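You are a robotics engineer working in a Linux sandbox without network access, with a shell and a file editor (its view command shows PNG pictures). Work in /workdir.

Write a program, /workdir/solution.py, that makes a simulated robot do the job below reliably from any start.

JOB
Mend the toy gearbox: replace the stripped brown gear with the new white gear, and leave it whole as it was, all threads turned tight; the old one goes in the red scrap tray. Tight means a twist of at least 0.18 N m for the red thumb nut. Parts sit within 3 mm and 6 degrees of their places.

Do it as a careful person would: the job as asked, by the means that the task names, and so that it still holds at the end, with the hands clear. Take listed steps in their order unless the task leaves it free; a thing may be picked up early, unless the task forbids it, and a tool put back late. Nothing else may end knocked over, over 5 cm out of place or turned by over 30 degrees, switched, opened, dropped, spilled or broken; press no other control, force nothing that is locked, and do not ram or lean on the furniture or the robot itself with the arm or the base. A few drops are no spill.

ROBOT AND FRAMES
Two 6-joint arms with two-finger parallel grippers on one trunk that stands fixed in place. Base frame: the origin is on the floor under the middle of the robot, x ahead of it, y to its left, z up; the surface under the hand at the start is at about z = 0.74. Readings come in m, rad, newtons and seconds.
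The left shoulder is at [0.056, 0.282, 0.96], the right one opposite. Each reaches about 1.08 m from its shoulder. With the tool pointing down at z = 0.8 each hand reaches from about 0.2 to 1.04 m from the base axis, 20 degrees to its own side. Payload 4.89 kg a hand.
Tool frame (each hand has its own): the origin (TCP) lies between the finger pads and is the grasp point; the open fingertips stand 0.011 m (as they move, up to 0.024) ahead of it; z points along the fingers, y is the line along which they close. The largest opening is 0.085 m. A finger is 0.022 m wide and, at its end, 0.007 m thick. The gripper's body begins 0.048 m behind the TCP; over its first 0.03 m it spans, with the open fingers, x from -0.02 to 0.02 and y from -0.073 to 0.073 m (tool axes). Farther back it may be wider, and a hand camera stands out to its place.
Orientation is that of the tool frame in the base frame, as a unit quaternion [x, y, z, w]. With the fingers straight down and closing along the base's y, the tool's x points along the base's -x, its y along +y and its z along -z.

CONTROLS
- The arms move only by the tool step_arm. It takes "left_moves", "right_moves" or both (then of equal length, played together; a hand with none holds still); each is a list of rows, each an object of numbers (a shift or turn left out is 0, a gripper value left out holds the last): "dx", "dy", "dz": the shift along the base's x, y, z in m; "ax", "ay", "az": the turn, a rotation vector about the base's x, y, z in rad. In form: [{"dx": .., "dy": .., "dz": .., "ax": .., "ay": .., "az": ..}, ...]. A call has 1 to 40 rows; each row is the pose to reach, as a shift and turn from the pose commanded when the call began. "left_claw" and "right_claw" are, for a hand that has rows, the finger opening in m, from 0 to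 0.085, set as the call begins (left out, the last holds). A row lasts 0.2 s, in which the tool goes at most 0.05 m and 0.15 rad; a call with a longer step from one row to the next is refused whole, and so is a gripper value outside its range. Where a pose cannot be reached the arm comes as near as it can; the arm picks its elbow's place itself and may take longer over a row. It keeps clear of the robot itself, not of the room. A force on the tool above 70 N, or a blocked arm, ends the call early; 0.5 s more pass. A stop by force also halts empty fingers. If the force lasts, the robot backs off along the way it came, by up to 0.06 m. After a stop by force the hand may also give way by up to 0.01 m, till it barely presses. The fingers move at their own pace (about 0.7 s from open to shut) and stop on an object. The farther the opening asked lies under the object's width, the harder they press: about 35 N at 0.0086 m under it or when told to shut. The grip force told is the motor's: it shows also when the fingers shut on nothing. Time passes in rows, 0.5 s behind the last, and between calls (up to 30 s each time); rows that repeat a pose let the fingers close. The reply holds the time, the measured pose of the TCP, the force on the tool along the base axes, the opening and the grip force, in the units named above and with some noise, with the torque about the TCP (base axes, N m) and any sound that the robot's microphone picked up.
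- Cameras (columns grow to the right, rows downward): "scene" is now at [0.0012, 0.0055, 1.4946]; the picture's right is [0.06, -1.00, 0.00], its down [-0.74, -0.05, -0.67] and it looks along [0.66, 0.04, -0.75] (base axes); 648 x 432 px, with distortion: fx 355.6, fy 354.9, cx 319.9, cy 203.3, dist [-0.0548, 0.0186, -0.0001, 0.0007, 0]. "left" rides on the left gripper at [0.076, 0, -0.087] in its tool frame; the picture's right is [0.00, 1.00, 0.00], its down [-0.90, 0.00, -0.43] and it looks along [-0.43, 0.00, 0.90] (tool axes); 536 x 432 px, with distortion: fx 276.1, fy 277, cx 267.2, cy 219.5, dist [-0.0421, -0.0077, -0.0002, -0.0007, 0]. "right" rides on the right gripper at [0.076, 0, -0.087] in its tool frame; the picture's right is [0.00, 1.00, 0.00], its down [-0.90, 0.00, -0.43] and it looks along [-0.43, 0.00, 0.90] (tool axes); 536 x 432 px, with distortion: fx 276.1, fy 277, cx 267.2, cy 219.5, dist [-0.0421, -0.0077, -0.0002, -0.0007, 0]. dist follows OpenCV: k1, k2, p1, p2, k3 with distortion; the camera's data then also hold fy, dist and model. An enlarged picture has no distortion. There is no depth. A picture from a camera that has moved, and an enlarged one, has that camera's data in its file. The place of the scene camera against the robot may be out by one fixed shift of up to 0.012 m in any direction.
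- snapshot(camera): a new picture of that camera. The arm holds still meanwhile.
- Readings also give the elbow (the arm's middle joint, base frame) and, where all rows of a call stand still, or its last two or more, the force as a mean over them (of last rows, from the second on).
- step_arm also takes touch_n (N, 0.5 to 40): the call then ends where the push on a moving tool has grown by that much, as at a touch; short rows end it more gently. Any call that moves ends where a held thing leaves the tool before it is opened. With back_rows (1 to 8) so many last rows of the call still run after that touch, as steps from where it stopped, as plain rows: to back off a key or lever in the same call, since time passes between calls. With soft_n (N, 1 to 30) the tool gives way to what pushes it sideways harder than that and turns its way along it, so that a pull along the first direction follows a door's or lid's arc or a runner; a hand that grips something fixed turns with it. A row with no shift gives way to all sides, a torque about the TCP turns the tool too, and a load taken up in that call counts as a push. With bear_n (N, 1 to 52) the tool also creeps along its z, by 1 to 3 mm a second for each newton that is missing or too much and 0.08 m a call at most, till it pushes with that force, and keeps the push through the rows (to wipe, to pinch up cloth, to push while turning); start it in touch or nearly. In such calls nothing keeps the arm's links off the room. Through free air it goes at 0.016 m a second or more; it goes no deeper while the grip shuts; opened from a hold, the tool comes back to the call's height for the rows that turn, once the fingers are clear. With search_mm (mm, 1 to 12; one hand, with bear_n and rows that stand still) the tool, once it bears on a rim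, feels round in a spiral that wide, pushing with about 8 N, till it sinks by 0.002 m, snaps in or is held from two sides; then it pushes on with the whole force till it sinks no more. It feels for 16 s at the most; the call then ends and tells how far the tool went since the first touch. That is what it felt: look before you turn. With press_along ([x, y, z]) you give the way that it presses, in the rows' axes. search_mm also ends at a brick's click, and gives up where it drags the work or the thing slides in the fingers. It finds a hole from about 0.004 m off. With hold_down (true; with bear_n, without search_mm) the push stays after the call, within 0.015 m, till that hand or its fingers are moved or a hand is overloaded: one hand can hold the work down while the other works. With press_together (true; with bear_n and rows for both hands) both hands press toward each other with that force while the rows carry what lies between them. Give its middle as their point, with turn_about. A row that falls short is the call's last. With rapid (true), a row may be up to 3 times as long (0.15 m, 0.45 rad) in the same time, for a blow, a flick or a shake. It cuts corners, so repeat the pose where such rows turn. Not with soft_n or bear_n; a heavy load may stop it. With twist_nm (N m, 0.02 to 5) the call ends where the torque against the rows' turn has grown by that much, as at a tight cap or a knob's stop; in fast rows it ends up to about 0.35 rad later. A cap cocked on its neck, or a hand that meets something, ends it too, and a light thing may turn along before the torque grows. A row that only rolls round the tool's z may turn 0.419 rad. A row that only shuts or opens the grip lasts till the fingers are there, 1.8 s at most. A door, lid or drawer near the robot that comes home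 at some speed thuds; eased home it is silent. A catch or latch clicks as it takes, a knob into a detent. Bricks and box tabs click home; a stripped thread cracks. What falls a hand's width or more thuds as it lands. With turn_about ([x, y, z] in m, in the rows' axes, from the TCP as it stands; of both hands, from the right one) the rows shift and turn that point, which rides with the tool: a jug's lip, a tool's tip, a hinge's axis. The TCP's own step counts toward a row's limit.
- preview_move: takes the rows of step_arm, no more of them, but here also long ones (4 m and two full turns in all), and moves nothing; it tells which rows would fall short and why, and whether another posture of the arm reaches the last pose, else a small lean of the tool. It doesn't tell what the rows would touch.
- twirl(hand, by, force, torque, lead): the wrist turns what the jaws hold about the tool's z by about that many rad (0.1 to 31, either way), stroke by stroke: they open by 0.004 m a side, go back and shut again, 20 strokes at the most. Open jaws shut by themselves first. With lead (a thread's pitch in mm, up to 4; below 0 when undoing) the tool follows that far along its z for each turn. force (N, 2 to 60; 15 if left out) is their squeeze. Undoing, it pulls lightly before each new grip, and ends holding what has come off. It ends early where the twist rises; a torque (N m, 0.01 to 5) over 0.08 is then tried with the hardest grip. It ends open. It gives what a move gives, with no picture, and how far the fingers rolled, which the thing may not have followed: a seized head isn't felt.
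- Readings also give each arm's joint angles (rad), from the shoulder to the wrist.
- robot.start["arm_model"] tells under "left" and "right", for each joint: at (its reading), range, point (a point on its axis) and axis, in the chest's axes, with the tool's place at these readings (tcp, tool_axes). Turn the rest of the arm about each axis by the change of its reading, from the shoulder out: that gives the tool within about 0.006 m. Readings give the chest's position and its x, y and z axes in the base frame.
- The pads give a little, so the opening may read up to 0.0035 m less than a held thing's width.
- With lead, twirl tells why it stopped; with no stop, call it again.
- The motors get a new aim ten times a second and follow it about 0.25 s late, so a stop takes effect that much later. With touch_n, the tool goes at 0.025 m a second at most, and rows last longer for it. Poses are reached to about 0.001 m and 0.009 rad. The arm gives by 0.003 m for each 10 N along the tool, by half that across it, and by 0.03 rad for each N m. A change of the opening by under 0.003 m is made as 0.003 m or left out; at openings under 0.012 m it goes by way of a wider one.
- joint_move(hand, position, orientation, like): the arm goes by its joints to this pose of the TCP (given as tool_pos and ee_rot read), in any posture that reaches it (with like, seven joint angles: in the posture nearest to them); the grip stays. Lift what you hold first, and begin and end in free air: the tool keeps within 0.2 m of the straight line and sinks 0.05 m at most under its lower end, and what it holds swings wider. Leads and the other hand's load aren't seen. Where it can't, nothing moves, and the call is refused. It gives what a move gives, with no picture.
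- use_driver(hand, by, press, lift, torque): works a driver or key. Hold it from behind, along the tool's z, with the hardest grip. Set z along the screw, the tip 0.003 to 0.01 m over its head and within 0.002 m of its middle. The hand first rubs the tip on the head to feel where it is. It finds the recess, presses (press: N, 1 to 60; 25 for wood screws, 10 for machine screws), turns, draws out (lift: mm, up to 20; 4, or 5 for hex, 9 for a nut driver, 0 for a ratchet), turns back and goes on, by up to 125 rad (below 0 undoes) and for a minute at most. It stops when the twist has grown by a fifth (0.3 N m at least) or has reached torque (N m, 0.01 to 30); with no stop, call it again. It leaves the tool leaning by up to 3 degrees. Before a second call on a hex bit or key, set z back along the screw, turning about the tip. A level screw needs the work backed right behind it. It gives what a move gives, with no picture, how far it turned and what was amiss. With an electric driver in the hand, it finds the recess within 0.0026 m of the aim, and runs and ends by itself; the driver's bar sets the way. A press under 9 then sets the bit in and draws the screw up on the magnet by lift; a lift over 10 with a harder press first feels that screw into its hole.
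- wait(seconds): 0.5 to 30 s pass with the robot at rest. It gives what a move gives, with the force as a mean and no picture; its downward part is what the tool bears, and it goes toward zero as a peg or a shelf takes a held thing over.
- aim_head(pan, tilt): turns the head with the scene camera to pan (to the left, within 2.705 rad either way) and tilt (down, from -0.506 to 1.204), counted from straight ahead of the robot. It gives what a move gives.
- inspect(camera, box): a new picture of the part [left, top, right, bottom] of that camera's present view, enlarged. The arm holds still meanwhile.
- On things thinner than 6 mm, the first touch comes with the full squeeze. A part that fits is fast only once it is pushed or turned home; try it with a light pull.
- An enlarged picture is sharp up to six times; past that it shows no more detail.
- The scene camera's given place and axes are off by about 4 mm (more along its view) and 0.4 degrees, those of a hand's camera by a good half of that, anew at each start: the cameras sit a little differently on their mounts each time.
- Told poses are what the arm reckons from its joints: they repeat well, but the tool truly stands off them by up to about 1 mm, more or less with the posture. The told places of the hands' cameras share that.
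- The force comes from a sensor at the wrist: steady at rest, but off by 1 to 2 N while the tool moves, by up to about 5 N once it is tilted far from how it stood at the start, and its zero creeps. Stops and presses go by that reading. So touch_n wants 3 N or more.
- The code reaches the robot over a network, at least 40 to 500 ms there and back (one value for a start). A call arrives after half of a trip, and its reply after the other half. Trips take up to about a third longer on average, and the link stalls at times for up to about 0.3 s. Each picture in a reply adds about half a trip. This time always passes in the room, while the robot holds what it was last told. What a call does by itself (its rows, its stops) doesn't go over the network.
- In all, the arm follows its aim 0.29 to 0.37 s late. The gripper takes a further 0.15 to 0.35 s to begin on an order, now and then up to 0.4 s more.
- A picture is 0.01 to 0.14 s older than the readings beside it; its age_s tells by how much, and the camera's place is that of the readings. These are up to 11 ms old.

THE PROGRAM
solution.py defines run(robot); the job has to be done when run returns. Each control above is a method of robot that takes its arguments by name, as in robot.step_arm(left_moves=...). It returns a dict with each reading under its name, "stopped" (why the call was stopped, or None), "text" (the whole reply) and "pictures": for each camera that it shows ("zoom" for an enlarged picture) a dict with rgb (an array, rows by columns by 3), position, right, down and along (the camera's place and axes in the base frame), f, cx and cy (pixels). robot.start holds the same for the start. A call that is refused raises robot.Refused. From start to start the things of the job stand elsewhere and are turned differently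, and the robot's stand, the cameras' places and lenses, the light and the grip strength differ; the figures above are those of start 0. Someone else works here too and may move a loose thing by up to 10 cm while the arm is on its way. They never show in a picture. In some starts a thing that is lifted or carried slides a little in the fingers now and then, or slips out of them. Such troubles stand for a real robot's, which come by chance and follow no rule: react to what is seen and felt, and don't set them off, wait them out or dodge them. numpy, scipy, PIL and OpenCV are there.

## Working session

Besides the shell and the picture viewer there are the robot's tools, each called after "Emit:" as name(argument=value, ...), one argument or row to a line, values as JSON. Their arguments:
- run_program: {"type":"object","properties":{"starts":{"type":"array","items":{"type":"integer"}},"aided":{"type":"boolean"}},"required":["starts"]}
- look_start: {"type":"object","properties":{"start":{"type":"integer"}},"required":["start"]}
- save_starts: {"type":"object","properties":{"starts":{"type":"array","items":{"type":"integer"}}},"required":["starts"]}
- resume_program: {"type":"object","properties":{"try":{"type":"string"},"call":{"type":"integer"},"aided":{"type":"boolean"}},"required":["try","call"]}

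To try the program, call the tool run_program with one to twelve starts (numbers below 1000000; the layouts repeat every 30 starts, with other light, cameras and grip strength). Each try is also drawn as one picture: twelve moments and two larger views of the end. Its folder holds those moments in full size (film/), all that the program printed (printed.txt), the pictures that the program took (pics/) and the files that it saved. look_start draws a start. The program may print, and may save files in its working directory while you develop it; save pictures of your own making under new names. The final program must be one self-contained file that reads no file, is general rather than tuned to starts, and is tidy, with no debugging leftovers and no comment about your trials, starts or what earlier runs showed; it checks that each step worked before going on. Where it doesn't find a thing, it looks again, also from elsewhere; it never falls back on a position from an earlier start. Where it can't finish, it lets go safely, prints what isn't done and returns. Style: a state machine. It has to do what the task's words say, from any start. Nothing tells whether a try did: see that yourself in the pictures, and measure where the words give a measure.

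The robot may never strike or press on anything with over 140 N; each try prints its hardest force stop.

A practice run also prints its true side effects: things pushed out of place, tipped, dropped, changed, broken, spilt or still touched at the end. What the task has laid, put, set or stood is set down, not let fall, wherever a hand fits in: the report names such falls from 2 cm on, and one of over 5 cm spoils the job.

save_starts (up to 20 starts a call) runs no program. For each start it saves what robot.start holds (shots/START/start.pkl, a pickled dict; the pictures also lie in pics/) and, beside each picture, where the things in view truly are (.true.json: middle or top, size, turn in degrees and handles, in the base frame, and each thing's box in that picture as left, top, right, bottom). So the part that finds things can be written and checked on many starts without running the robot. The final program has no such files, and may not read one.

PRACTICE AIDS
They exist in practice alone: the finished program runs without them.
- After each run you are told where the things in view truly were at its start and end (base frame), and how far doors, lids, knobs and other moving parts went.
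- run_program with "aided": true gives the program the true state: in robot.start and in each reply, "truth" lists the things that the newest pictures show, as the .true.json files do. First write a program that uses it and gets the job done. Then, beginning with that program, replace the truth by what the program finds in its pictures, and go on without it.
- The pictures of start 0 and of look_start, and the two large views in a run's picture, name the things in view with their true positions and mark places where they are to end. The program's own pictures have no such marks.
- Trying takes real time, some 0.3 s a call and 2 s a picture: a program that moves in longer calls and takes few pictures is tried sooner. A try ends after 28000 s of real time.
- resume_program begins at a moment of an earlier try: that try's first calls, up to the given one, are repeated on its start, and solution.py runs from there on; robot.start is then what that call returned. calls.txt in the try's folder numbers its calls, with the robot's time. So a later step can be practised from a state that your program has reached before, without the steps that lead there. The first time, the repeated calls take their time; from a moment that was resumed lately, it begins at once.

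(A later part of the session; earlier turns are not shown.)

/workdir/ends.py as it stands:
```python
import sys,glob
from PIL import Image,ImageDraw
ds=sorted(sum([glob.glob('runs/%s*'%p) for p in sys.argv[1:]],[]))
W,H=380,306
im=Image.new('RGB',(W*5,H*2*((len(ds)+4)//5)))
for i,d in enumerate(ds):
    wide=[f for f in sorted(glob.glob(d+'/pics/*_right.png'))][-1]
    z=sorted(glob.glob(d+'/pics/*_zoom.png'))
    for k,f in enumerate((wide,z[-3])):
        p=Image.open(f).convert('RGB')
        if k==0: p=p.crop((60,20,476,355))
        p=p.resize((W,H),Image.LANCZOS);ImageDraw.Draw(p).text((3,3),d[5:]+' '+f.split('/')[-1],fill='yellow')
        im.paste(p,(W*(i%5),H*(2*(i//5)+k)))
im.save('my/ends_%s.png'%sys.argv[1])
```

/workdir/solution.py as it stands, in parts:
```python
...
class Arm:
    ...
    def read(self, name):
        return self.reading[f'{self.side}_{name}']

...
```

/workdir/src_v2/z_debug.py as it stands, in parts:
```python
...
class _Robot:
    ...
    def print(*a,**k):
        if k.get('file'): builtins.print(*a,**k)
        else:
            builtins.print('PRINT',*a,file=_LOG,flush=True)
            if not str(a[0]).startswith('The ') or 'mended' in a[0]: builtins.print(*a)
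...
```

Emit:
run_program(
  starts=[200,201,202,203,204,205,206,207,208,209],
)

```text
start 200: the program ran to its end; ended at 707 s after 206 calls; force stops 0; side effects: none; picture: runs/056_start200/film.png
truly, at the start (base frame, m): gearbox case middle [0.672, -0.13, 0.776], turned -90.0 degrees; new white gear middle [0.577, -0.295, 0.751], turned -10.0 degrees; orange gear middle [0.672, -0.158, 0.759], turned -90.0 degrees; green gear middle [0.672, -0.191, 0.762], turned -90.0 degrees; blue gear middle [0.672, -0.13, 0.768], turned -90.0 degrees; clear bridge middle [0.672, -0.13, 0.791], turned -90.0 degrees; red thumb nut middle [0.672, -0.13, 0.803], turned -90.0 degrees; stripped brown gear middle [0.672, -0.096, 0.763], turned -90.0 degrees; scrap tray top [0.53, 0.068, 0.744], turned -90.0 degrees; red scrap tray middle [0.53, 0.068, 0.752], turned -90.0 degrees; circuit board middle [0.652, -0.495, 0.748], turned 0.0 degrees; red lamp lens middle [0.537, -0.505, 0.747], turned -90.0 degrees; green power button middle [0.537, -0.56, 0.752], turned -90.0 degrees; handset case middle [0.547, -0.68, 0.748], turned -90.0 degrees; handset cover middle [0.777, -0.68, 0.76], turned -90.0 degrees; handset leaflet middle [0.941, -0.68, 0.873], turned -90.0 degrees
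truly, at the end (base frame, m): gearbox case middle [0.672, -0.129, 0.776], turned -90.0 degrees; new white gear middle [0.672, -0.096, 0.763], turned -9.0 degrees; orange gear middle [0.673, -0.158, 0.759], turned -89.0 degrees; green gear middle [0.673, -0.191, 0.762], turned -90.0 degrees; blue gear middle [0.672, -0.129, 0.768], turned -90.0 degrees; clear bridge middle [0.672, -0.13, 0.791], turned -89.0 degrees; red thumb nut middle [0.672, -0.129, 0.803], turned 75.0 degrees; stripped brown gear middle [0.53, 0.066, 0.755], turned -89.0 degrees; scrap tray top [0.53, 0.068, 0.744], turned -90.0 degrees; red scrap tray middle [0.53, 0.068, 0.752], turned -90.0 degrees; gearbox leaflet middle [0.965, -0.156, 0.873], turned -79.0 degrees; circuit board middle [0.652, -0.495, 0.748], turned 0.0 degrees
The red thumb nut is laid aside.
The clear bridge is laid aside.
The blue gear is laid aside.
The stripped brown gear is in the scrap tray.
The new white gear is mounted.
The blue gear is mounted.
The clear bridge is mounted.
The red thumb nut is mounted.
The stripped brown gear is in the scrap tray.
The gearbox is mended.

start 201: the program ran to its end; ended at 776 s after 228 calls; force stops 0; side effects: none; picture: runs/056_start201/film.png
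truly, at the start (base frame, m): gearbox case middle [0.722, -0.13, 0.776], turned -90.0 degrees; new white gear middle [0.635, -0.259, 0.751], turned 124.0 degrees; orange gear middle [0.722, -0.159, 0.759], turned -90.0 degrees; green gear middle [0.722, -0.192, 0.762], turned -90.0 degrees; blue gear middle [0.722, -0.13, 0.768], turned -90.0 degrees; clear bridge middle [0.722, -0.13, 0.791], turned -90.0 degrees; red thumb nut middle [0.722, -0.13, 0.803], turned -90.0 degrees; stripped brown gear middle [0.722, -0.097, 0.763], turned -90.0 degrees; scrap tray top [0.59, 0.055, 0.744], turned -104.0 degrees; red scrap tray middle [0.59, 0.055, 0.752], turned -104.0 degrees; circuit board middle [0.702, -0.495, 0.748], turned 0.0 degrees; red lamp lens middle [0.587, -0.505, 0.747], turned -90.0 degrees; green power button middle [0.587, -0.56, 0.752], turned -90.0 degrees; handset case middle [0.597, -0.68, 0.748], turned -90.0 degrees; handset cover middle [0.827, -0.68, 0.76], turned -90.0 degrees
truly, at the end (base frame, m): gearbox case middle [0.722, -0.13, 0.776], turned -90.0 degrees; new white gear middle [0.722, -0.096, 0.763], turned 124.0 degrees; orange gear middle [0.722, -0.158, 0.759], turned -90.0 degrees; green gear middle [0.722, -0.191, 0.762], turned -89.0 degrees; blue gear middle [0.722, -0.13, 0.768], turned -90.0 degrees; clear bridge middle [0.722, -0.129, 0.791], turned -90.0 degrees; red thumb nut middle [0.722, -0.13, 0.803], turned 64.0 degrees; stripped brown gear middle [0.59, 0.056, 0.755], turned -90.0 degrees; scrap tray top [0.59, 0.055, 0.744], turned -104.0 degrees; red scrap tray middle [0.59, 0.055, 0.752], turned -104.0 degrees; gearbox leaflet middle [1.013, -0.114, 0.873], turned -109.0 degrees; circuit board middle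 [0.702, -0.495, 0.748], turned 0.0 degrees
The red thumb nut is laid aside.
Trying again: stopped in row 9 (right hand): the held thing left the tool; the commanded pose is now the measured one.
Trying again: the clear bridge found no footing.
The clear bridge is laid aside.
The blue gear is laid aside.
The stripped brown gear is in the scrap tray.
The new white gear is mounted.
The blue gear is mounted.
The clear bridge is mounted.
The red thumb nut is mounted.
The stripped brown gear is in the scrap tray.
The gearbox is mended.

start 202: the program ran to its end; ended at 723 s after 198 calls; force stops 0; side effects: none; picture: runs/056_start202/film.png
truly, at the start (base frame, m): gearbox case middle [0.722, -0.03, 0.776], turned -90.0 degrees; new white gear middle [0.602, -0.06, 0.751], turned 54.0 degrees; orange gear middle [0.722, -0.059, 0.759], turned -90.0 degrees; green gear middle [0.722, -0.092, 0.762], turned -90.0 degrees; blue gear middle [0.722, -0.03, 0.768], turned -90.0 degrees; clear bridge middle [0.722, -0.03, 0.791], turned -90.0 degrees; red thumb nut middle [0.722, -0.03, 0.803], turned -90.0 degrees; stripped brown gear middle [0.722, 0.003, 0.763], turned -90.0 degrees; scrap tray top [0.602, 0.061, 0.744], turned -88.0 degrees; red scrap tray middle [0.602, 0.061, 0.752], turned -88.0 degrees; red lamp lens middle [0.587, -0.405, 0.747], turned -90.0 degrees; green power button middle [0.587, -0.46, 0.752], turned -90.0 degrees; circuit board middle [0.702, -0.395, 0.748], turned 0.0 degrees; handset case middle [0.597, -0.58, 0.748], turned -90.0 degrees
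truly, at the end (base frame, m): gearbox case middle [0.722, -0.03, 0.776], turned -90.0 degrees; new white gear middle [0.722, 0.003, 0.763], turned 55.0 degrees; orange gear middle [0.722, -0.059, 0.759], turned -90.0 degrees; green gear middle [0.722, -0.092, 0.762], turned -90.0 degrees; blue gear middle [0.722, -0.031, 0.768], turned -90.0 degrees; clear bridge middle [0.722, -0.031, 0.791], turned -90.0 degrees; red thumb nut middle [0.722, -0.03, 0.803], turned 74.0 degrees; stripped brown gear middle [0.603, 0.062, 0.755], turned -89.0 degrees; scrap tray top [0.602, 0.061, 0.744], turned -88.0 degrees; red scrap tray middle [0.602, 0.061, 0.752], turned -88.0 degrees; gearbox leaflet middle [0.948, -0.126, 0.873], turned -93.0 degrees; circuit board middle [0.702, -0.395, 0.748], turned 0.0 degrees
The red thumb nut is laid aside.
The clear bridge is laid aside.
The blue gear is laid aside.
The stripped brown gear is in the scrap tray.
The new white gear is mounted.
The blue gear is mounted.
The clear bridge is mounted.
The red thumb nut is mounted.
The stripped brown gear is in the scrap tray.
The gearbox is mended.

start 203: the program ran to its end; ended at 763 s after 198 calls; force stops 0; side effects: none; picture: runs/056_start203/film.png
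truly, at the start (base frame, m): gearbox case middle [0.772, -0.08, 0.776], turned -90.0 degrees; new white gear middle [0.86, -0.134, 0.751], turned -173.0 degrees; orange gear middle [0.772, -0.108, 0.759], turned -90.0 degrees; green gear middle [0.772, -0.141, 0.762], turned -90.0 degrees; blue gear middle [0.772, -0.08, 0.768], turned -90.0 degrees; clear bridge middle [0.772, -0.08, 0.791], turned -90.0 degrees; red thumb nut middle [0.772, -0.08, 0.803], turned -90.0 degrees; stripped brown gear middle [0.772, -0.046, 0.763], turned -90.0 degrees; scrap tray top [0.641, 0.061, 0.744], turned -106.0 degrees; red scrap tray middle [0.641, 0.061, 0.752], turned -106.0 degrees; red lamp lens middle [0.637, -0.455, 0.747], turned -90.0 degrees; green power button middle [0.637, -0.51, 0.752], turned -90.0 degrees; circuit board middle [0.752, -0.445, 0.748], turned 0.0 degrees
truly, at the end (base frame, m): gearbox case middle [0.772, -0.08, 0.776], turned -90.0 degrees; new white gear middle [0.772, -0.046, 0.763], turned 97.0 degrees; orange gear middle [0.772, -0.108, 0.759], turned -90.0 degrees; green gear middle [0.773, -0.142, 0.762], turned -90.0 degrees; blue gear middle [0.772, -0.08, 0.768], turned -90.0 degrees; clear bridge middle [0.772, -0.08, 0.791], turned -90.0 degrees; red thumb nut middle [0.772, -0.08, 0.803], turned 71.0 degrees; stripped brown gear middle [0.641, 0.061, 0.755], turned -90.0 degrees; scrap tray top [0.641, 0.061, 0.744], turned -106.0 degrees; red scrap tray middle [0.641, 0.061, 0.752], turned -106.0 degrees; gearbox leaflet middle [1.016, -0.078, 0.873], turned -89.0 degrees; circuit board middle [0.752, -0.445, 0.748], turned 0.0 degrees
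The red thumb nut is laid aside.
The clear bridge is laid aside.
The blue gear is laid aside.
The stripped brown gear is in the scrap tray.
The new white gear is mounted.
The blue gear is mounted.
The clear bridge is mounted.
The red thumb nut is mounted.
The stripped brown gear is in the scrap tray.
The gearbox is mended.

start 204: the program ran to its end; ended at 728 s after 217 calls; force stops 0; side effects: none; picture: runs/056_start204/film.png
truly, at the start (base frame, m): gearbox case middle [0.772, -0.03, 0.776], turned -90.0 degrees; new white gear middle [0.874, -0.133, 0.751], turned -53.0 degrees; orange gear middle [0.772, -0.059, 0.759], turned -90.0 degrees; green gear middle [0.772, -0.092, 0.762], turned -90.0 degrees; blue gear middle [0.772, -0.03, 0.768], turned -90.0 degrees; clear bridge middle [0.772, -0.03, 0.791], turned -90.0 degrees; red thumb nut middle [0.772, -0.03, 0.803], turned -90.0 degrees; stripped brown gear middle [0.772, 0.003, 0.763], turned -90.0 degrees; scrap tray top [0.623, 0.1, 0.744], turned -87.0 degrees; red lamp lens middle [0.637, -0.405, 0.747], turned -90.0 degrees; green power button middle [0.637, -0.46, 0.752], turned -90.0 degrees; red scrap tray middle [0.623, 0.1, 0.752], turned -87.0 degrees; circuit board middle [0.752, -0.395, 0.748], turned 0.0 degrees; handset case middle [0.647, -0.58, 0.748], turned -90.0 degrees
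truly, at the end (base frame, m): gearbox case middle [0.772, -0.03, 0.776], turned -90.0 degrees; new white gear middle [0.772, 0.003, 0.763], turned -132.0 degrees; orange gear middle [0.772, -0.059, 0.759], turned -90.0 degrees; green gear middle [0.773, -0.091, 0.762], turned -90.0 degrees; blue gear middle [0.772, -0.03, 0.768], turned -90.0 degrees; clear bridge middle [0.772, -0.03, 0.791], turned -90.0 degrees; red thumb nut middle [0.772, -0.03, 0.803], turned 70.0 degrees; stripped brown gear middle [0.624, 0.102, 0.755], turned -90.0 degrees; scrap tray top [0.623, 0.1, 0.744], turned -87.0 degrees; red scrap tray middle [0.623, 0.1, 0.752], turned -87.0 degrees; gearbox leaflet middle [1.078, -0.012, 0.873], turned -87.0 degrees; circuit board middle [0.752, -0.395, 0.748], turned 0.0 degrees
The red thumb nut is laid aside.
The clear bridge is laid aside.
The blue gear is laid aside.
The stripped brown gear is in the scrap tray.
Trying again: the fingers missed the new white gear.
The new white gear is mounted.
The blue gear is mounted.
The clear bridge is mounted.
The red thumb nut is mounted.
The stripped brown gear is in the scrap tray.
The gearbox is mended.

start 205: the program ran to its end; ended at 718 s after 214 calls; force stops 0; side effects: none; picture: runs/056_start205/film.png
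truly, at the start (base frame, m): gearbox case middle [0.772, -0.13, 0.776], turned -90.0 degrees; new white gear middle [0.881, 0.007, 0.751], turned 46.0 degrees; orange gear middle [0.772, -0.159, 0.759], turned -90.0 degrees; green gear middle [0.772, -0.192, 0.762], turned -90.0 degrees; blue gear middle [0.772, -0.13, 0.768], turned -90.0 degrees; clear bridge middle [0.772, -0.13, 0.791], turned -90.0 degrees; red thumb nut middle [0.772, -0.13, 0.803], turned -90.0 degrees; stripped brown gear middle [0.772, -0.097, 0.763], turned -90.0 degrees; scrap tray top [0.641, -0.194, 0.744], turned -2.0 degrees; red lamp lens middle [0.637, -0.505, 0.747], turned -90.0 degrees; circuit board middle [0.752, -0.495, 0.748], turned 0.0 degrees; green power button middle [0.637, -0.56, 0.752], turned -90.0 degrees; red scrap tray middle [0.641, -0.194, 0.752], turned -2.0 degrees; handset case middle [0.647, -0.68, 0.748], turned -90.0 degrees; handset cover middle [0.877, -0.68, 0.76], turned -90.0 degrees
truly, at the end (base frame, m): gearbox case middle [0.772, -0.13, 0.776], turned -90.0 degrees; new white gear middle [0.772, -0.097, 0.763], turned -72.0 degrees; orange gear middle [0.772, -0.159, 0.759], turned -90.0 degrees; green gear middle [0.772, -0.192, 0.762], turned -90.0 degrees; blue gear middle [0.772, -0.131, 0.768], turned -91.0 degrees; clear bridge middle [0.772, -0.131, 0.791], turned -90.0 degrees; red thumb nut middle [0.772, -0.13, 0.803], turned 76.0 degrees; stripped brown gear middle [0.641, -0.192, 0.755], turned -91.0 degrees; scrap tray top [0.641, -0.194, 0.744], turned -2.0 degrees; red scrap tray middle [0.641, -0.194, 0.752], turned -2.0 degrees; gearbox leaflet middle [1.06, -0.112, 0.873], turned -100.0 degrees; circuit board middle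 [0.752, -0.495, 0.748], turned 0.0 degrees
The red thumb nut is laid aside.
The clear bridge is laid aside.
The blue gear is laid aside.
The stripped brown gear is in the scrap tray.
Trying again: the new white gear is not mounted yet.
The new white gear is mounted.
The blue gear is mounted.
The clear bridge is mounted.
The red thumb nut is mounted.
The stripped brown gear is in the scrap tray.
The gearbox is mended.

start 206: the program ran to its end; ended at 792 s after 200 calls; force stops 0; side effects: none; picture: runs/056_start206/film.png
truly, at the start (base frame, m): gearbox case middle [0.722, -0.03, 0.776], turned -90.0 degrees; new white gear middle [0.704, -0.264, 0.751], turned 142.0 degrees; orange gear middle [0.722, -0.059, 0.759], turned -90.0 degrees; green gear middle [0.722, -0.092, 0.762], turned -90.0 degrees; blue gear middle [0.722, -0.03, 0.768], turned -90.0 degrees; clear bridge middle [0.722, -0.03, 0.791], turned -90.0 degrees; red thumb nut middle [0.722, -0.03, 0.803], turned -90.0 degrees; stripped brown gear middle [0.722, 0.003, 0.763], turned -90.0 degrees; scrap tray top [0.587, -0.04, 0.744], turned -90.0 degrees; red scrap tray middle [0.587, -0.04, 0.752], turned -90.0 degrees; red lamp lens middle [0.587, -0.405, 0.747], turned -90.0 degrees; circuit board middle [0.702, -0.395, 0.748], turned 0.0 degrees; green power button middle [0.587, -0.46, 0.752], turned -90.0 degrees; gearbox leaflet middle [0.944, -0.042, 0.873], turned -88.0 degrees
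truly, at the end (base frame, m): gearbox case middle [0.722, -0.03, 0.776], turned -90.0 degrees; new white gear middle [0.722, 0.004, 0.763], turned 144.0 degrees; orange gear middle [0.722, -0.058, 0.759], turned -89.0 degrees; green gear middle [0.722, -0.091, 0.762], turned -90.0 degrees; blue gear middle [0.722, -0.03, 0.768], turned -89.0 degrees; clear bridge middle [0.722, -0.03, 0.791], turned -89.0 degrees; red thumb nut middle [0.722, -0.03, 0.803], turned 74.0 degrees; stripped brown gear middle [0.588, -0.038, 0.755], turned -90.0 degrees; scrap tray top [0.587, -0.04, 0.744], turned -90.0 degrees; red scrap tray middle [0.587, -0.04, 0.752], turned -90.0 degrees; gearbox leaflet middle [0.944, -0.042, 0.873], turned -88.0 degrees; circuit board middle [0.702, -0.395, 0.748], turned 0.0 degrees
The red thumb nut is laid aside.
The clear bridge is laid aside.
The blue gear is laid aside.
The stripped brown gear is in the scrap tray.
The new white gear is mounted.
The blue gear is mounted.
The clear bridge is mounted.
The red thumb nut is mounted.
The stripped brown gear is in the scrap tray.
The gearbox is mended.

start 207: the program ran to its end; ended at 735 s after 198 calls; force stops 0; side effects: none; picture: runs/056_start207/film.png
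truly, at the start (base frame, m): gearbox case middle [0.672, -0.18, 0.776], turned -90.0 degrees; new white gear middle [0.65, -0.008, 0.751], turned -24.0 degrees; orange gear middle [0.672, -0.208, 0.759], turned -90.0 degrees; green gear middle [0.672, -0.241, 0.762], turned -90.0 degrees; blue gear middle [0.672, -0.18, 0.768], turned -90.0 degrees; clear bridge middle [0.672, -0.18, 0.791], turned -90.0 degrees; red thumb nut middle [0.672, -0.18, 0.803], turned -90.0 degrees; stripped brown gear middle [0.672, -0.146, 0.763], turned -90.0 degrees; scrap tray top [0.546, 0.009, 0.744], turned -102.0 degrees; red scrap tray middle [0.546, 0.009, 0.752], turned -102.0 degrees; red lamp lens middle [0.537, -0.555, 0.747], turned -90.0 degrees; circuit board middle [0.652, -0.545, 0.748], turned 0.0 degrees; green power button middle [0.537, -0.61, 0.752], turned -90.0 degrees; gearbox leaflet middle [0.907, -0.259, 0.873], turned -99.0 degrees
truly, at the end (base frame, m): gearbox case middle [0.672, -0.18, 0.776], turned -90.0 degrees; new white gear middle [0.672, -0.147, 0.763], turned -23.0 degrees; orange gear middle [0.672, -0.209, 0.759], turned -90.0 degrees; green gear middle [0.672, -0.242, 0.762], turned -90.0 degrees; blue gear middle [0.671, -0.18, 0.768], turned -89.0 degrees; clear bridge middle [0.671, -0.18, 0.791], turned -90.0 degrees; red thumb nut middle [0.672, -0.18, 0.803], turned 74.0 degrees; stripped brown gear middle [0.547, 0.011, 0.755], turned -98.0 degrees; scrap tray top [0.546, 0.009, 0.744], turned -102.0 degrees; red scrap tray middle [0.546, 0.009, 0.752], turned -102.0 degrees; gearbox leaflet middle [0.907, -0.259, 0.873], turned -99.0 degrees; circuit board middle [0.652, -0.545, 0.748], turned 0.0 degrees
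The red thumb nut is laid aside.
The clear bridge is laid aside.
The blue gear is laid aside.
The stripped brown gear is in the scrap tray.
The new white gear is mounted.
The blue gear is mounted.
The clear bridge is mounted.
The red thumb nut is mounted.
The stripped brown gear is in the scrap tray.
The gearbox is mended.

start 208: the program ran to its end; ended at 844 s after 216 calls; force stops 0; side effects: none; picture: runs/056_start208/film.png
truly, at the start (base frame, m): gearbox case middle [0.672, -0.03, 0.776], turned -90.0 degrees; new white gear middle [0.515, -0.013, 0.751], turned 72.0 degrees; orange gear middle [0.672, -0.059, 0.759], turned -90.0 degrees; green gear middle [0.672, -0.092, 0.762], turned -90.0 degrees; blue gear middle [0.672, -0.03, 0.768], turned -90.0 degrees; clear bridge middle [0.672, -0.03, 0.791], turned -90.0 degrees; red thumb nut middle [0.672, -0.03, 0.803], turned -90.0 degrees; stripped brown gear middle [0.672, 0.003, 0.763], turned -90.0 degrees; scrap tray top [0.553, 0.141, 0.744], turned -99.0 degrees; circuit board middle [0.652, -0.395, 0.748], turned 0.0 degrees; red lamp lens middle [0.537, -0.405, 0.747], turned -90.0 degrees; red scrap tray middle [0.553, 0.141, 0.752], turned -99.0 degrees; green power button middle [0.537, -0.46, 0.752], turned -90.0 degrees; gearbox leaflet middle [0.891, -0.103, 0.873], turned -73.0 degrees; handset case middle [0.547, -0.58, 0.748], turned -90.0 degrees; handset cover middle [0.777, -0.58, 0.76], turned -90.0 degrees
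truly, at the end (base frame, m): gearbox case middle [0.672, -0.03, 0.776], turned -90.0 degrees; new white gear middle [0.672, 0.003, 0.763], turned 70.0 degrees; orange gear middle [0.673, -0.059, 0.759], turned -89.0 degrees; green gear middle [0.672, -0.092, 0.762], turned -90.0 degrees; blue gear middle [0.672, -0.03, 0.768], turned -98.0 degrees; clear bridge middle [0.673, -0.03, 0.791], turned -90.0 degrees; red thumb nut middle [0.672, -0.03, 0.803], turned 73.0 degrees; stripped brown gear middle [0.553, 0.142, 0.755], turned -81.0 degrees; scrap tray top [0.553, 0.141, 0.744], turned -99.0 degrees; red scrap tray middle [0.553, 0.141, 0.752], turned -99.0 degrees; gearbox leaflet middle [0.891, -0.103, 0.873], turned -73.0 degrees; circuit board middle [0.652, -0.395, 0.748], turned 0.0 degrees
The red thumb nut is laid aside.
The clear bridge is laid aside.
The blue gear is laid aside.
The stripped brown gear is in the scrap tray.
The new white gear is mounted.
Trying again: the fingers missed the blue gear.
The blue gear is mounted.
The clear bridge is mounted.
The red thumb nut is mounted.
The stripped brown gear is in the scrap tray.
The gearbox is mended.

start 209: the program ran to its end; ended at 701 s after 198 calls; force stops 0; side effects: none; picture: runs/056_start209/film.png
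truly, at the start (base frame, m): gearbox case middle [0.822, -0.18, 0.776], turned -90.0 degrees; new white gear middle [0.728, -0.304, 0.751], turned -88.0 degrees; orange gear middle [0.822, -0.209, 0.759], turned -90.0 degrees; green gear middle [0.822, -0.242, 0.762], turned -90.0 degrees; blue gear middle [0.822, -0.18, 0.768], turned -90.0 degrees; clear bridge middle [0.822, -0.18, 0.791], turned -90.0 degrees; red thumb nut middle [0.822, -0.18, 0.803], turned -90.0 degrees; stripped brown gear middle [0.822, -0.147, 0.763], turned -90.0 degrees; scrap tray top [0.702, -0.08, 0.744], turned -121.0 degrees; red scrap tray middle [0.702, -0.08, 0.752], turned -121.0 degrees; red lamp lens middle [0.687, -0.555, 0.747], turned -90.0 degrees
truly, at the end (base frame, m): gearbox case middle [0.822, -0.18, 0.776], turned -90.0 degrees; new white gear middle [0.822, -0.147, 0.763], turned -87.0 degrees; orange gear middle [0.822, -0.209, 0.759], turned -89.0 degrees; green gear middle [0.823, -0.242, 0.762], turned -89.0 degrees; blue gear middle [0.822, -0.181, 0.768], turned -90.0 degrees; clear bridge middle [0.822, -0.18, 0.791], turned -90.0 degrees; red thumb nut middle [0.822, -0.18, 0.803], turned 65.0 degrees; stripped brown gear middle [0.703, -0.08, 0.755], turned -90.0 degrees; scrap tray top [0.702, -0.08, 0.744], turned -121.0 degrees; red scrap tray middle [0.702, -0.08, 0.752], turned -121.0 degrees; gearbox leaflet middle [1.13, -0.151, 0.873], turned -81.0 degrees; circuit board middle [0.802, -0.545, 0.748], turned 0.0 degrees
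The red thumb nut is laid aside.
The clear bridge is laid aside.
The blue gear is laid aside.
The stripped brown gear is in the scrap tray.
The new white gear is mounted.
The blue gear is mounted.
The clear bridge is mounted.
The red thumb nut is mounted.
The stripped brown gear is in the scrap tray.
The gearbox is mended.
```

```bash
cd /workdir && md5sum solution.py final_v3.py && python3 ends.py 053 && python3 ends.py 056 && for s in 200 201 202 203 204 205 206 207 208 209; do echo -n "$s: "; grep twirl runs/056_start$s/calls.txt | tail -2 | tr '\n' '|'; echo; done; grep -H "Trying again" runs/052_start*/printed.txt runs/053_start*/printed.txt runs/056_start*/printed.txt | cut -c1-140
```

```text
4f9260ebd370d9159c66d064b8a2f9c7  solution.py
4f9260ebd370d9159c66d064b8a2f9c7  final_v3.py
200: 195 680.4 s twirl|197 695.1 s twirl|
201: 217 748.4 s twirl|219 763.3 s twirl|
202: 187 694.0 s twirl|189 709.1 s twirl|
203: 187 730.2 s twirl|189 746.9 s twirl|
204: 206 699.5 s twirl|208 715.5 s twirl|
205: 203 691.4 s twirl|205 706.2 s twirl|
206: 189 761.0 s twirl|191 775.7 s twirl|
207: 187 705.4 s twirl|189 720.3 s twirl|
208: 205 808.9 s twirl|207 825.6 s twirl|
209: 187 674.0 s twirl|189 688.6 s twirl|
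runs/052_start183/printed.txt:Trying again: stopped in row 5 (right hand): the held thing left the tool; the commanded pose is now the measu
runs/052_start184/printed.txt:Trying again: stopped in row 34 (right hand): the held thing left the tool; the commanded pose is now the meas
runs/052_start184/printed.txt:Trying again: stopped in row 19 (right hand): the held thing left the tool; the commanded pose is now the meas
runs/052_start185/printed.txt:Trying again: stopped in row 13 (right hand): the held thing left the tool; the commanded pose is now the meas
runs/052_start187/printed.txt:Trying again: stopped in row 6 (right hand): the held thing left the tool; the commanded pose is now the measu
runs/053_start191/printed.txt:Trying again: stopped in row 30 (right hand): the held thing left the tool; the commanded pose is now the meas
runs/053_start191/printed.txt:Trying again: the new white gear is not mounted yet.
runs/053_start194/printed.txt:Trying again: stopped in row 13 (right hand): the held thing left the tool; the commanded pose is now the meas
runs/053_start196/printed.txt:Trying again: stopped in row 16 (right hand): the held thing left the tool; the commanded pose is now the meas
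runs/053_start197/printed.txt:Trying again: stopped in row 40 (right hand): the held thing left the tool; the commanded pose is now the meas
runs/053_start197/printed.txt:Trying again: the fingers missed the red thumb nut.
runs/053_start199/printed.txt:Trying again: stopped in row 33 (right hand): the held thing left the tool; the commanded pose is now the meas
runs/053_start199/printed.txt:Trying again: stopped in row 7 (right hand): the held thing left the tool; the commanded pose is now the measu
runs/053_start199/printed.txt:Trying again: the nut does not get tight.
runs/053_start199/printed.txt:Trying again: the red thumb nut is not mounted yet.
runs/053_start199/printed.txt:Trying again: the red thumb nut is not mounted yet.
runs/053_start199/printed.txt:Trying again: the red thumb nut is not mounted yet.
runs/056_start201/printed.txt:Trying again: stopped in row 9 (right hand): the held thing left the tool; the commanded pose is now the measu
runs/056_start201/printed.txt:Trying again: the clear bridge found no footing.
runs/056_start204/printed.txt:Trying again: the fingers missed the new white gear.
runs/056_start205/printed.txt:Trying again: the new white gear is not mounted yet.
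runs/056_start208/printed.txt:Trying again: the fingers missed the blue gear.
```

View /workdir/my/ends_053.png

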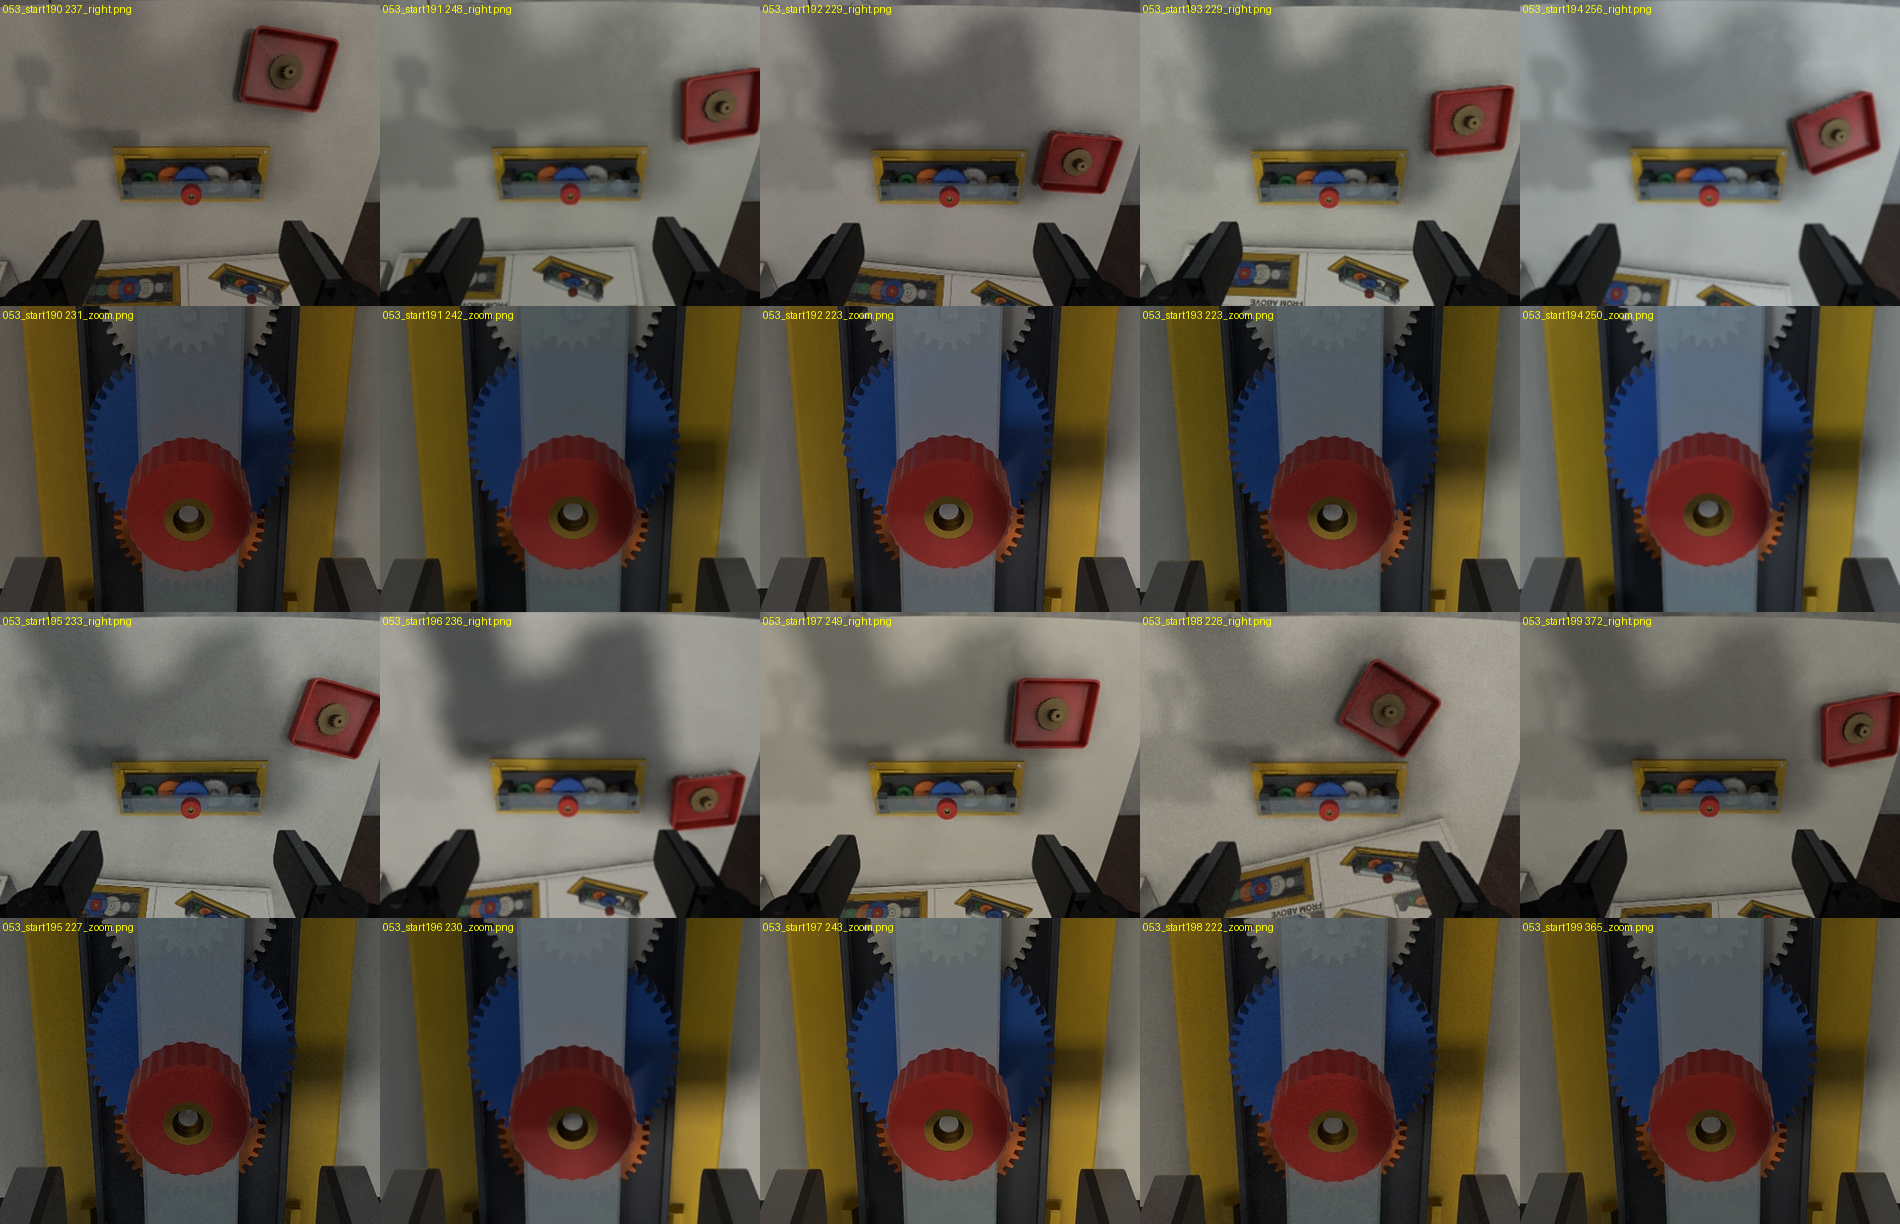

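View /workdir/my/ends_056.png

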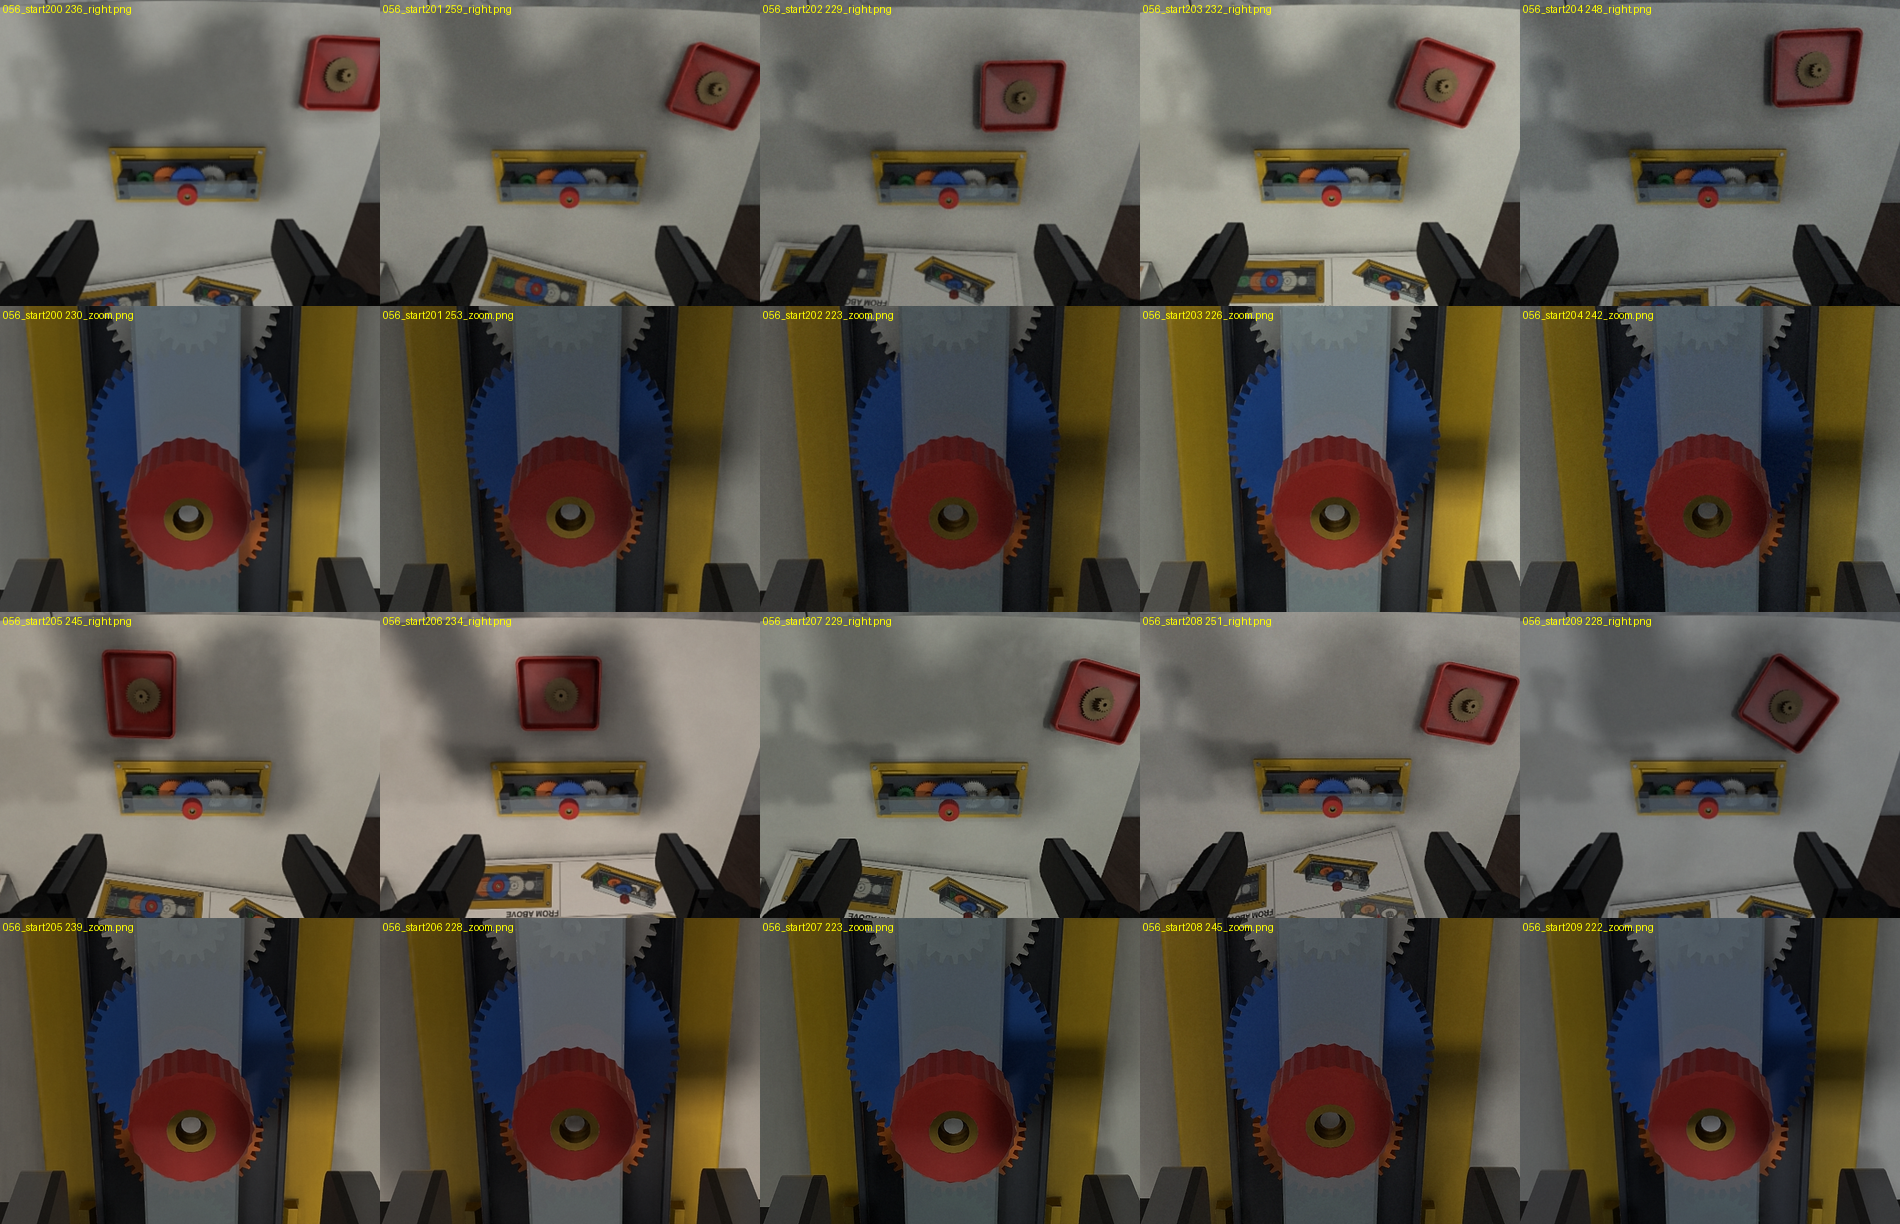

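```bash
cd /workdir && grep twirl runs/052_start187/calls.txt | tail -1; grep twirl runs/056_start201/calls.txt | tail -1
```

```text
204 710.1 s twirl
219 763.3 s twirl
```

```bash
cd /workdir && cp runs/041_start147/solution.py solution.py
```

```text
(no output)
```

Emit:
resume_program(
  try="056_start201",
  call=220,
  aided=true,
)

```text
start 201: the program ran to its end; ended at 781 s after 18 calls; force stops 0; side effects: none; picture: runs/057_start201/film.png
truly, at the start (base frame, m): gearbox case middle [0.722, -0.13, 0.776], turned -90.0 degrees; new white gear middle [0.635, -0.259, 0.751], turned 124.0 degrees; orange gear middle [0.722, -0.159, 0.759], turned -90.0 degrees; green gear middle [0.722, -0.192, 0.762], turned -90.0 degrees; blue gear middle [0.722, -0.13, 0.768], turned -90.0 degrees; clear bridge middle [0.722, -0.13, 0.791], turned -90.0 degrees; red thumb nut middle [0.722, -0.13, 0.803], turned -90.0 degrees; stripped brown gear middle [0.722, -0.097, 0.763], turned -90.0 degrees; scrap tray top [0.59, 0.055, 0.744], turned -104.0 degrees; red scrap tray middle [0.59, 0.055, 0.752], turned -104.0 degrees; circuit board middle [0.702, -0.495, 0.748], turned 0.0 degrees; red lamp lens middle [0.587, -0.505, 0.747], turned -90.0 degrees; green power button middle [0.587, -0.56, 0.752], turned -90.0 degrees; handset case middle [0.597, -0.68, 0.748], turned -90.0 degrees; handset cover middle [0.827, -0.68, 0.76], turned -90.0 degrees
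truly, at the end (base frame, m): gearbox case middle [0.722, -0.13, 0.776], turned -90.0 degrees; new white gear middle [0.722, -0.096, 0.763], turned 123.0 degrees; orange gear middle [0.722, -0.158, 0.759], turned -90.0 degrees; green gear middle [0.722, -0.191, 0.762], turned -90.0 degrees; blue gear middle [0.722, -0.13, 0.768], turned -90.0 degrees; clear bridge middle [0.722, -0.129, 0.791], turned -90.0 degrees; red thumb nut middle [0.722, -0.13, 0.803], turned 60.0 degrees; stripped brown gear middle [0.59, 0.056, 0.755], turned -90.0 degrees; scrap tray top [0.59, 0.055, 0.744], turned -104.0 degrees; red scrap tray middle [0.59, 0.055, 0.752], turned -104.0 degrees; gearbox leaflet middle [1.013, -0.114, 0.873], turned -109.0 degrees; circuit board middle [0.702, -0.495, 0.748], turned 0.0 degrees
as left 64.0 [('clear bridge', 0), ('red thumb nut', 0)]
zero -0.01 tightening twist, nut yaw [(0.1, 64.0), (0.4, 63.0), (0.37, 62.0), (0.39, 61.0), (0.35, 61.0), (0.36, 61.0), (0.34, 60.0)]
```

Emit:
resume_program(
  try="052_start187",
  call=205,
  aided=true,
)

```text
start 187: the program ran to its end; ended at 728 s after 18 calls; force stops 0; side effects: none; picture: runs/058_start187/film.png
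truly, at the start (base frame, m): gearbox case middle [0.822, -0.13, 0.776], turned -90.0 degrees; new white gear middle [0.757, -0.325, 0.751], turned -96.0 degrees; orange gear middle [0.822, -0.159, 0.759], turned -90.0 degrees; green gear middle [0.822, -0.192, 0.762], turned -90.0 degrees; blue gear middle [0.822, -0.13, 0.768], turned -90.0 degrees; clear bridge middle [0.822, -0.13, 0.791], turned -90.0 degrees; red thumb nut middle [0.822, -0.13, 0.803], turned -90.0 degrees; stripped brown gear middle [0.822, -0.097, 0.763], turned -90.0 degrees; scrap tray top [0.704, -0.024, 0.744], turned -117.0 degrees; red lamp lens middle [0.687, -0.505, 0.747], turned -90.0 degrees; green power button middle [0.687, -0.56, 0.752], turned -90.0 degrees; red scrap tray middle [0.704, -0.024, 0.752], turned -117.0 degrees; circuit board middle [0.802, -0.495, 0.748], turned 0.0 degrees; handset case middle [0.697, -0.68, 0.748], turned -90.0 degrees
truly, at the end (base frame, m): gearbox case middle [0.822, -0.13, 0.776], turned -90.0 degrees; new white gear middle [0.822, -0.097, 0.763], turned -103.0 degrees; orange gear middle [0.822, -0.159, 0.759], turned -90.0 degrees; green gear middle [0.822, -0.192, 0.762], turned -90.0 degrees; blue gear middle [0.822, -0.13, 0.768], turned -91.0 degrees; clear bridge middle [0.822, -0.131, 0.791], turned -90.0 degrees; red thumb nut middle [0.822, -0.13, 0.803], turned 69.0 degrees; stripped brown gear middle [0.704, -0.024, 0.755], turned -90.0 degrees; scrap tray top [0.704, -0.024, 0.744], turned -117.0 degrees; red scrap tray middle [0.704, -0.024, 0.752], turned -117.0 degrees; gearbox leaflet middle [1.004, -0.21, 0.873], turned -91.0 degrees; circuit board middle [0.802, -0.495, 0.748], turned 0.0 degrees
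as left 74.0 [('clear bridge', 0), ('red thumb nut', 0)]
zero -0.02 tightening twist, nut yaw [(0.28, 73.0), (0.28, 73.0), (0.33, 72.0), (0.3, 71.0), (0.3, 70.0), (0.31, 69.0), (0.31, 69.0)]
```

```bash
cd /workdir && cp final_v3.py solution.py && md5sum solution.py runs/056_start209/solution.py && python3 -c "import ast;ast.parse(open('solution.py').read());print('parses')" && grep -nE "truth|open\(|pickle|imwrite|\.save\(|debug" solution.py; wc -l solution.py
```

```text
4f9260ebd370d9159c66d064b8a2f9c7  solution.py
4f9260ebd370d9159c66d064b8a2f9c7  runs/056_start209/solution.py
parses
1327 solution.py
```

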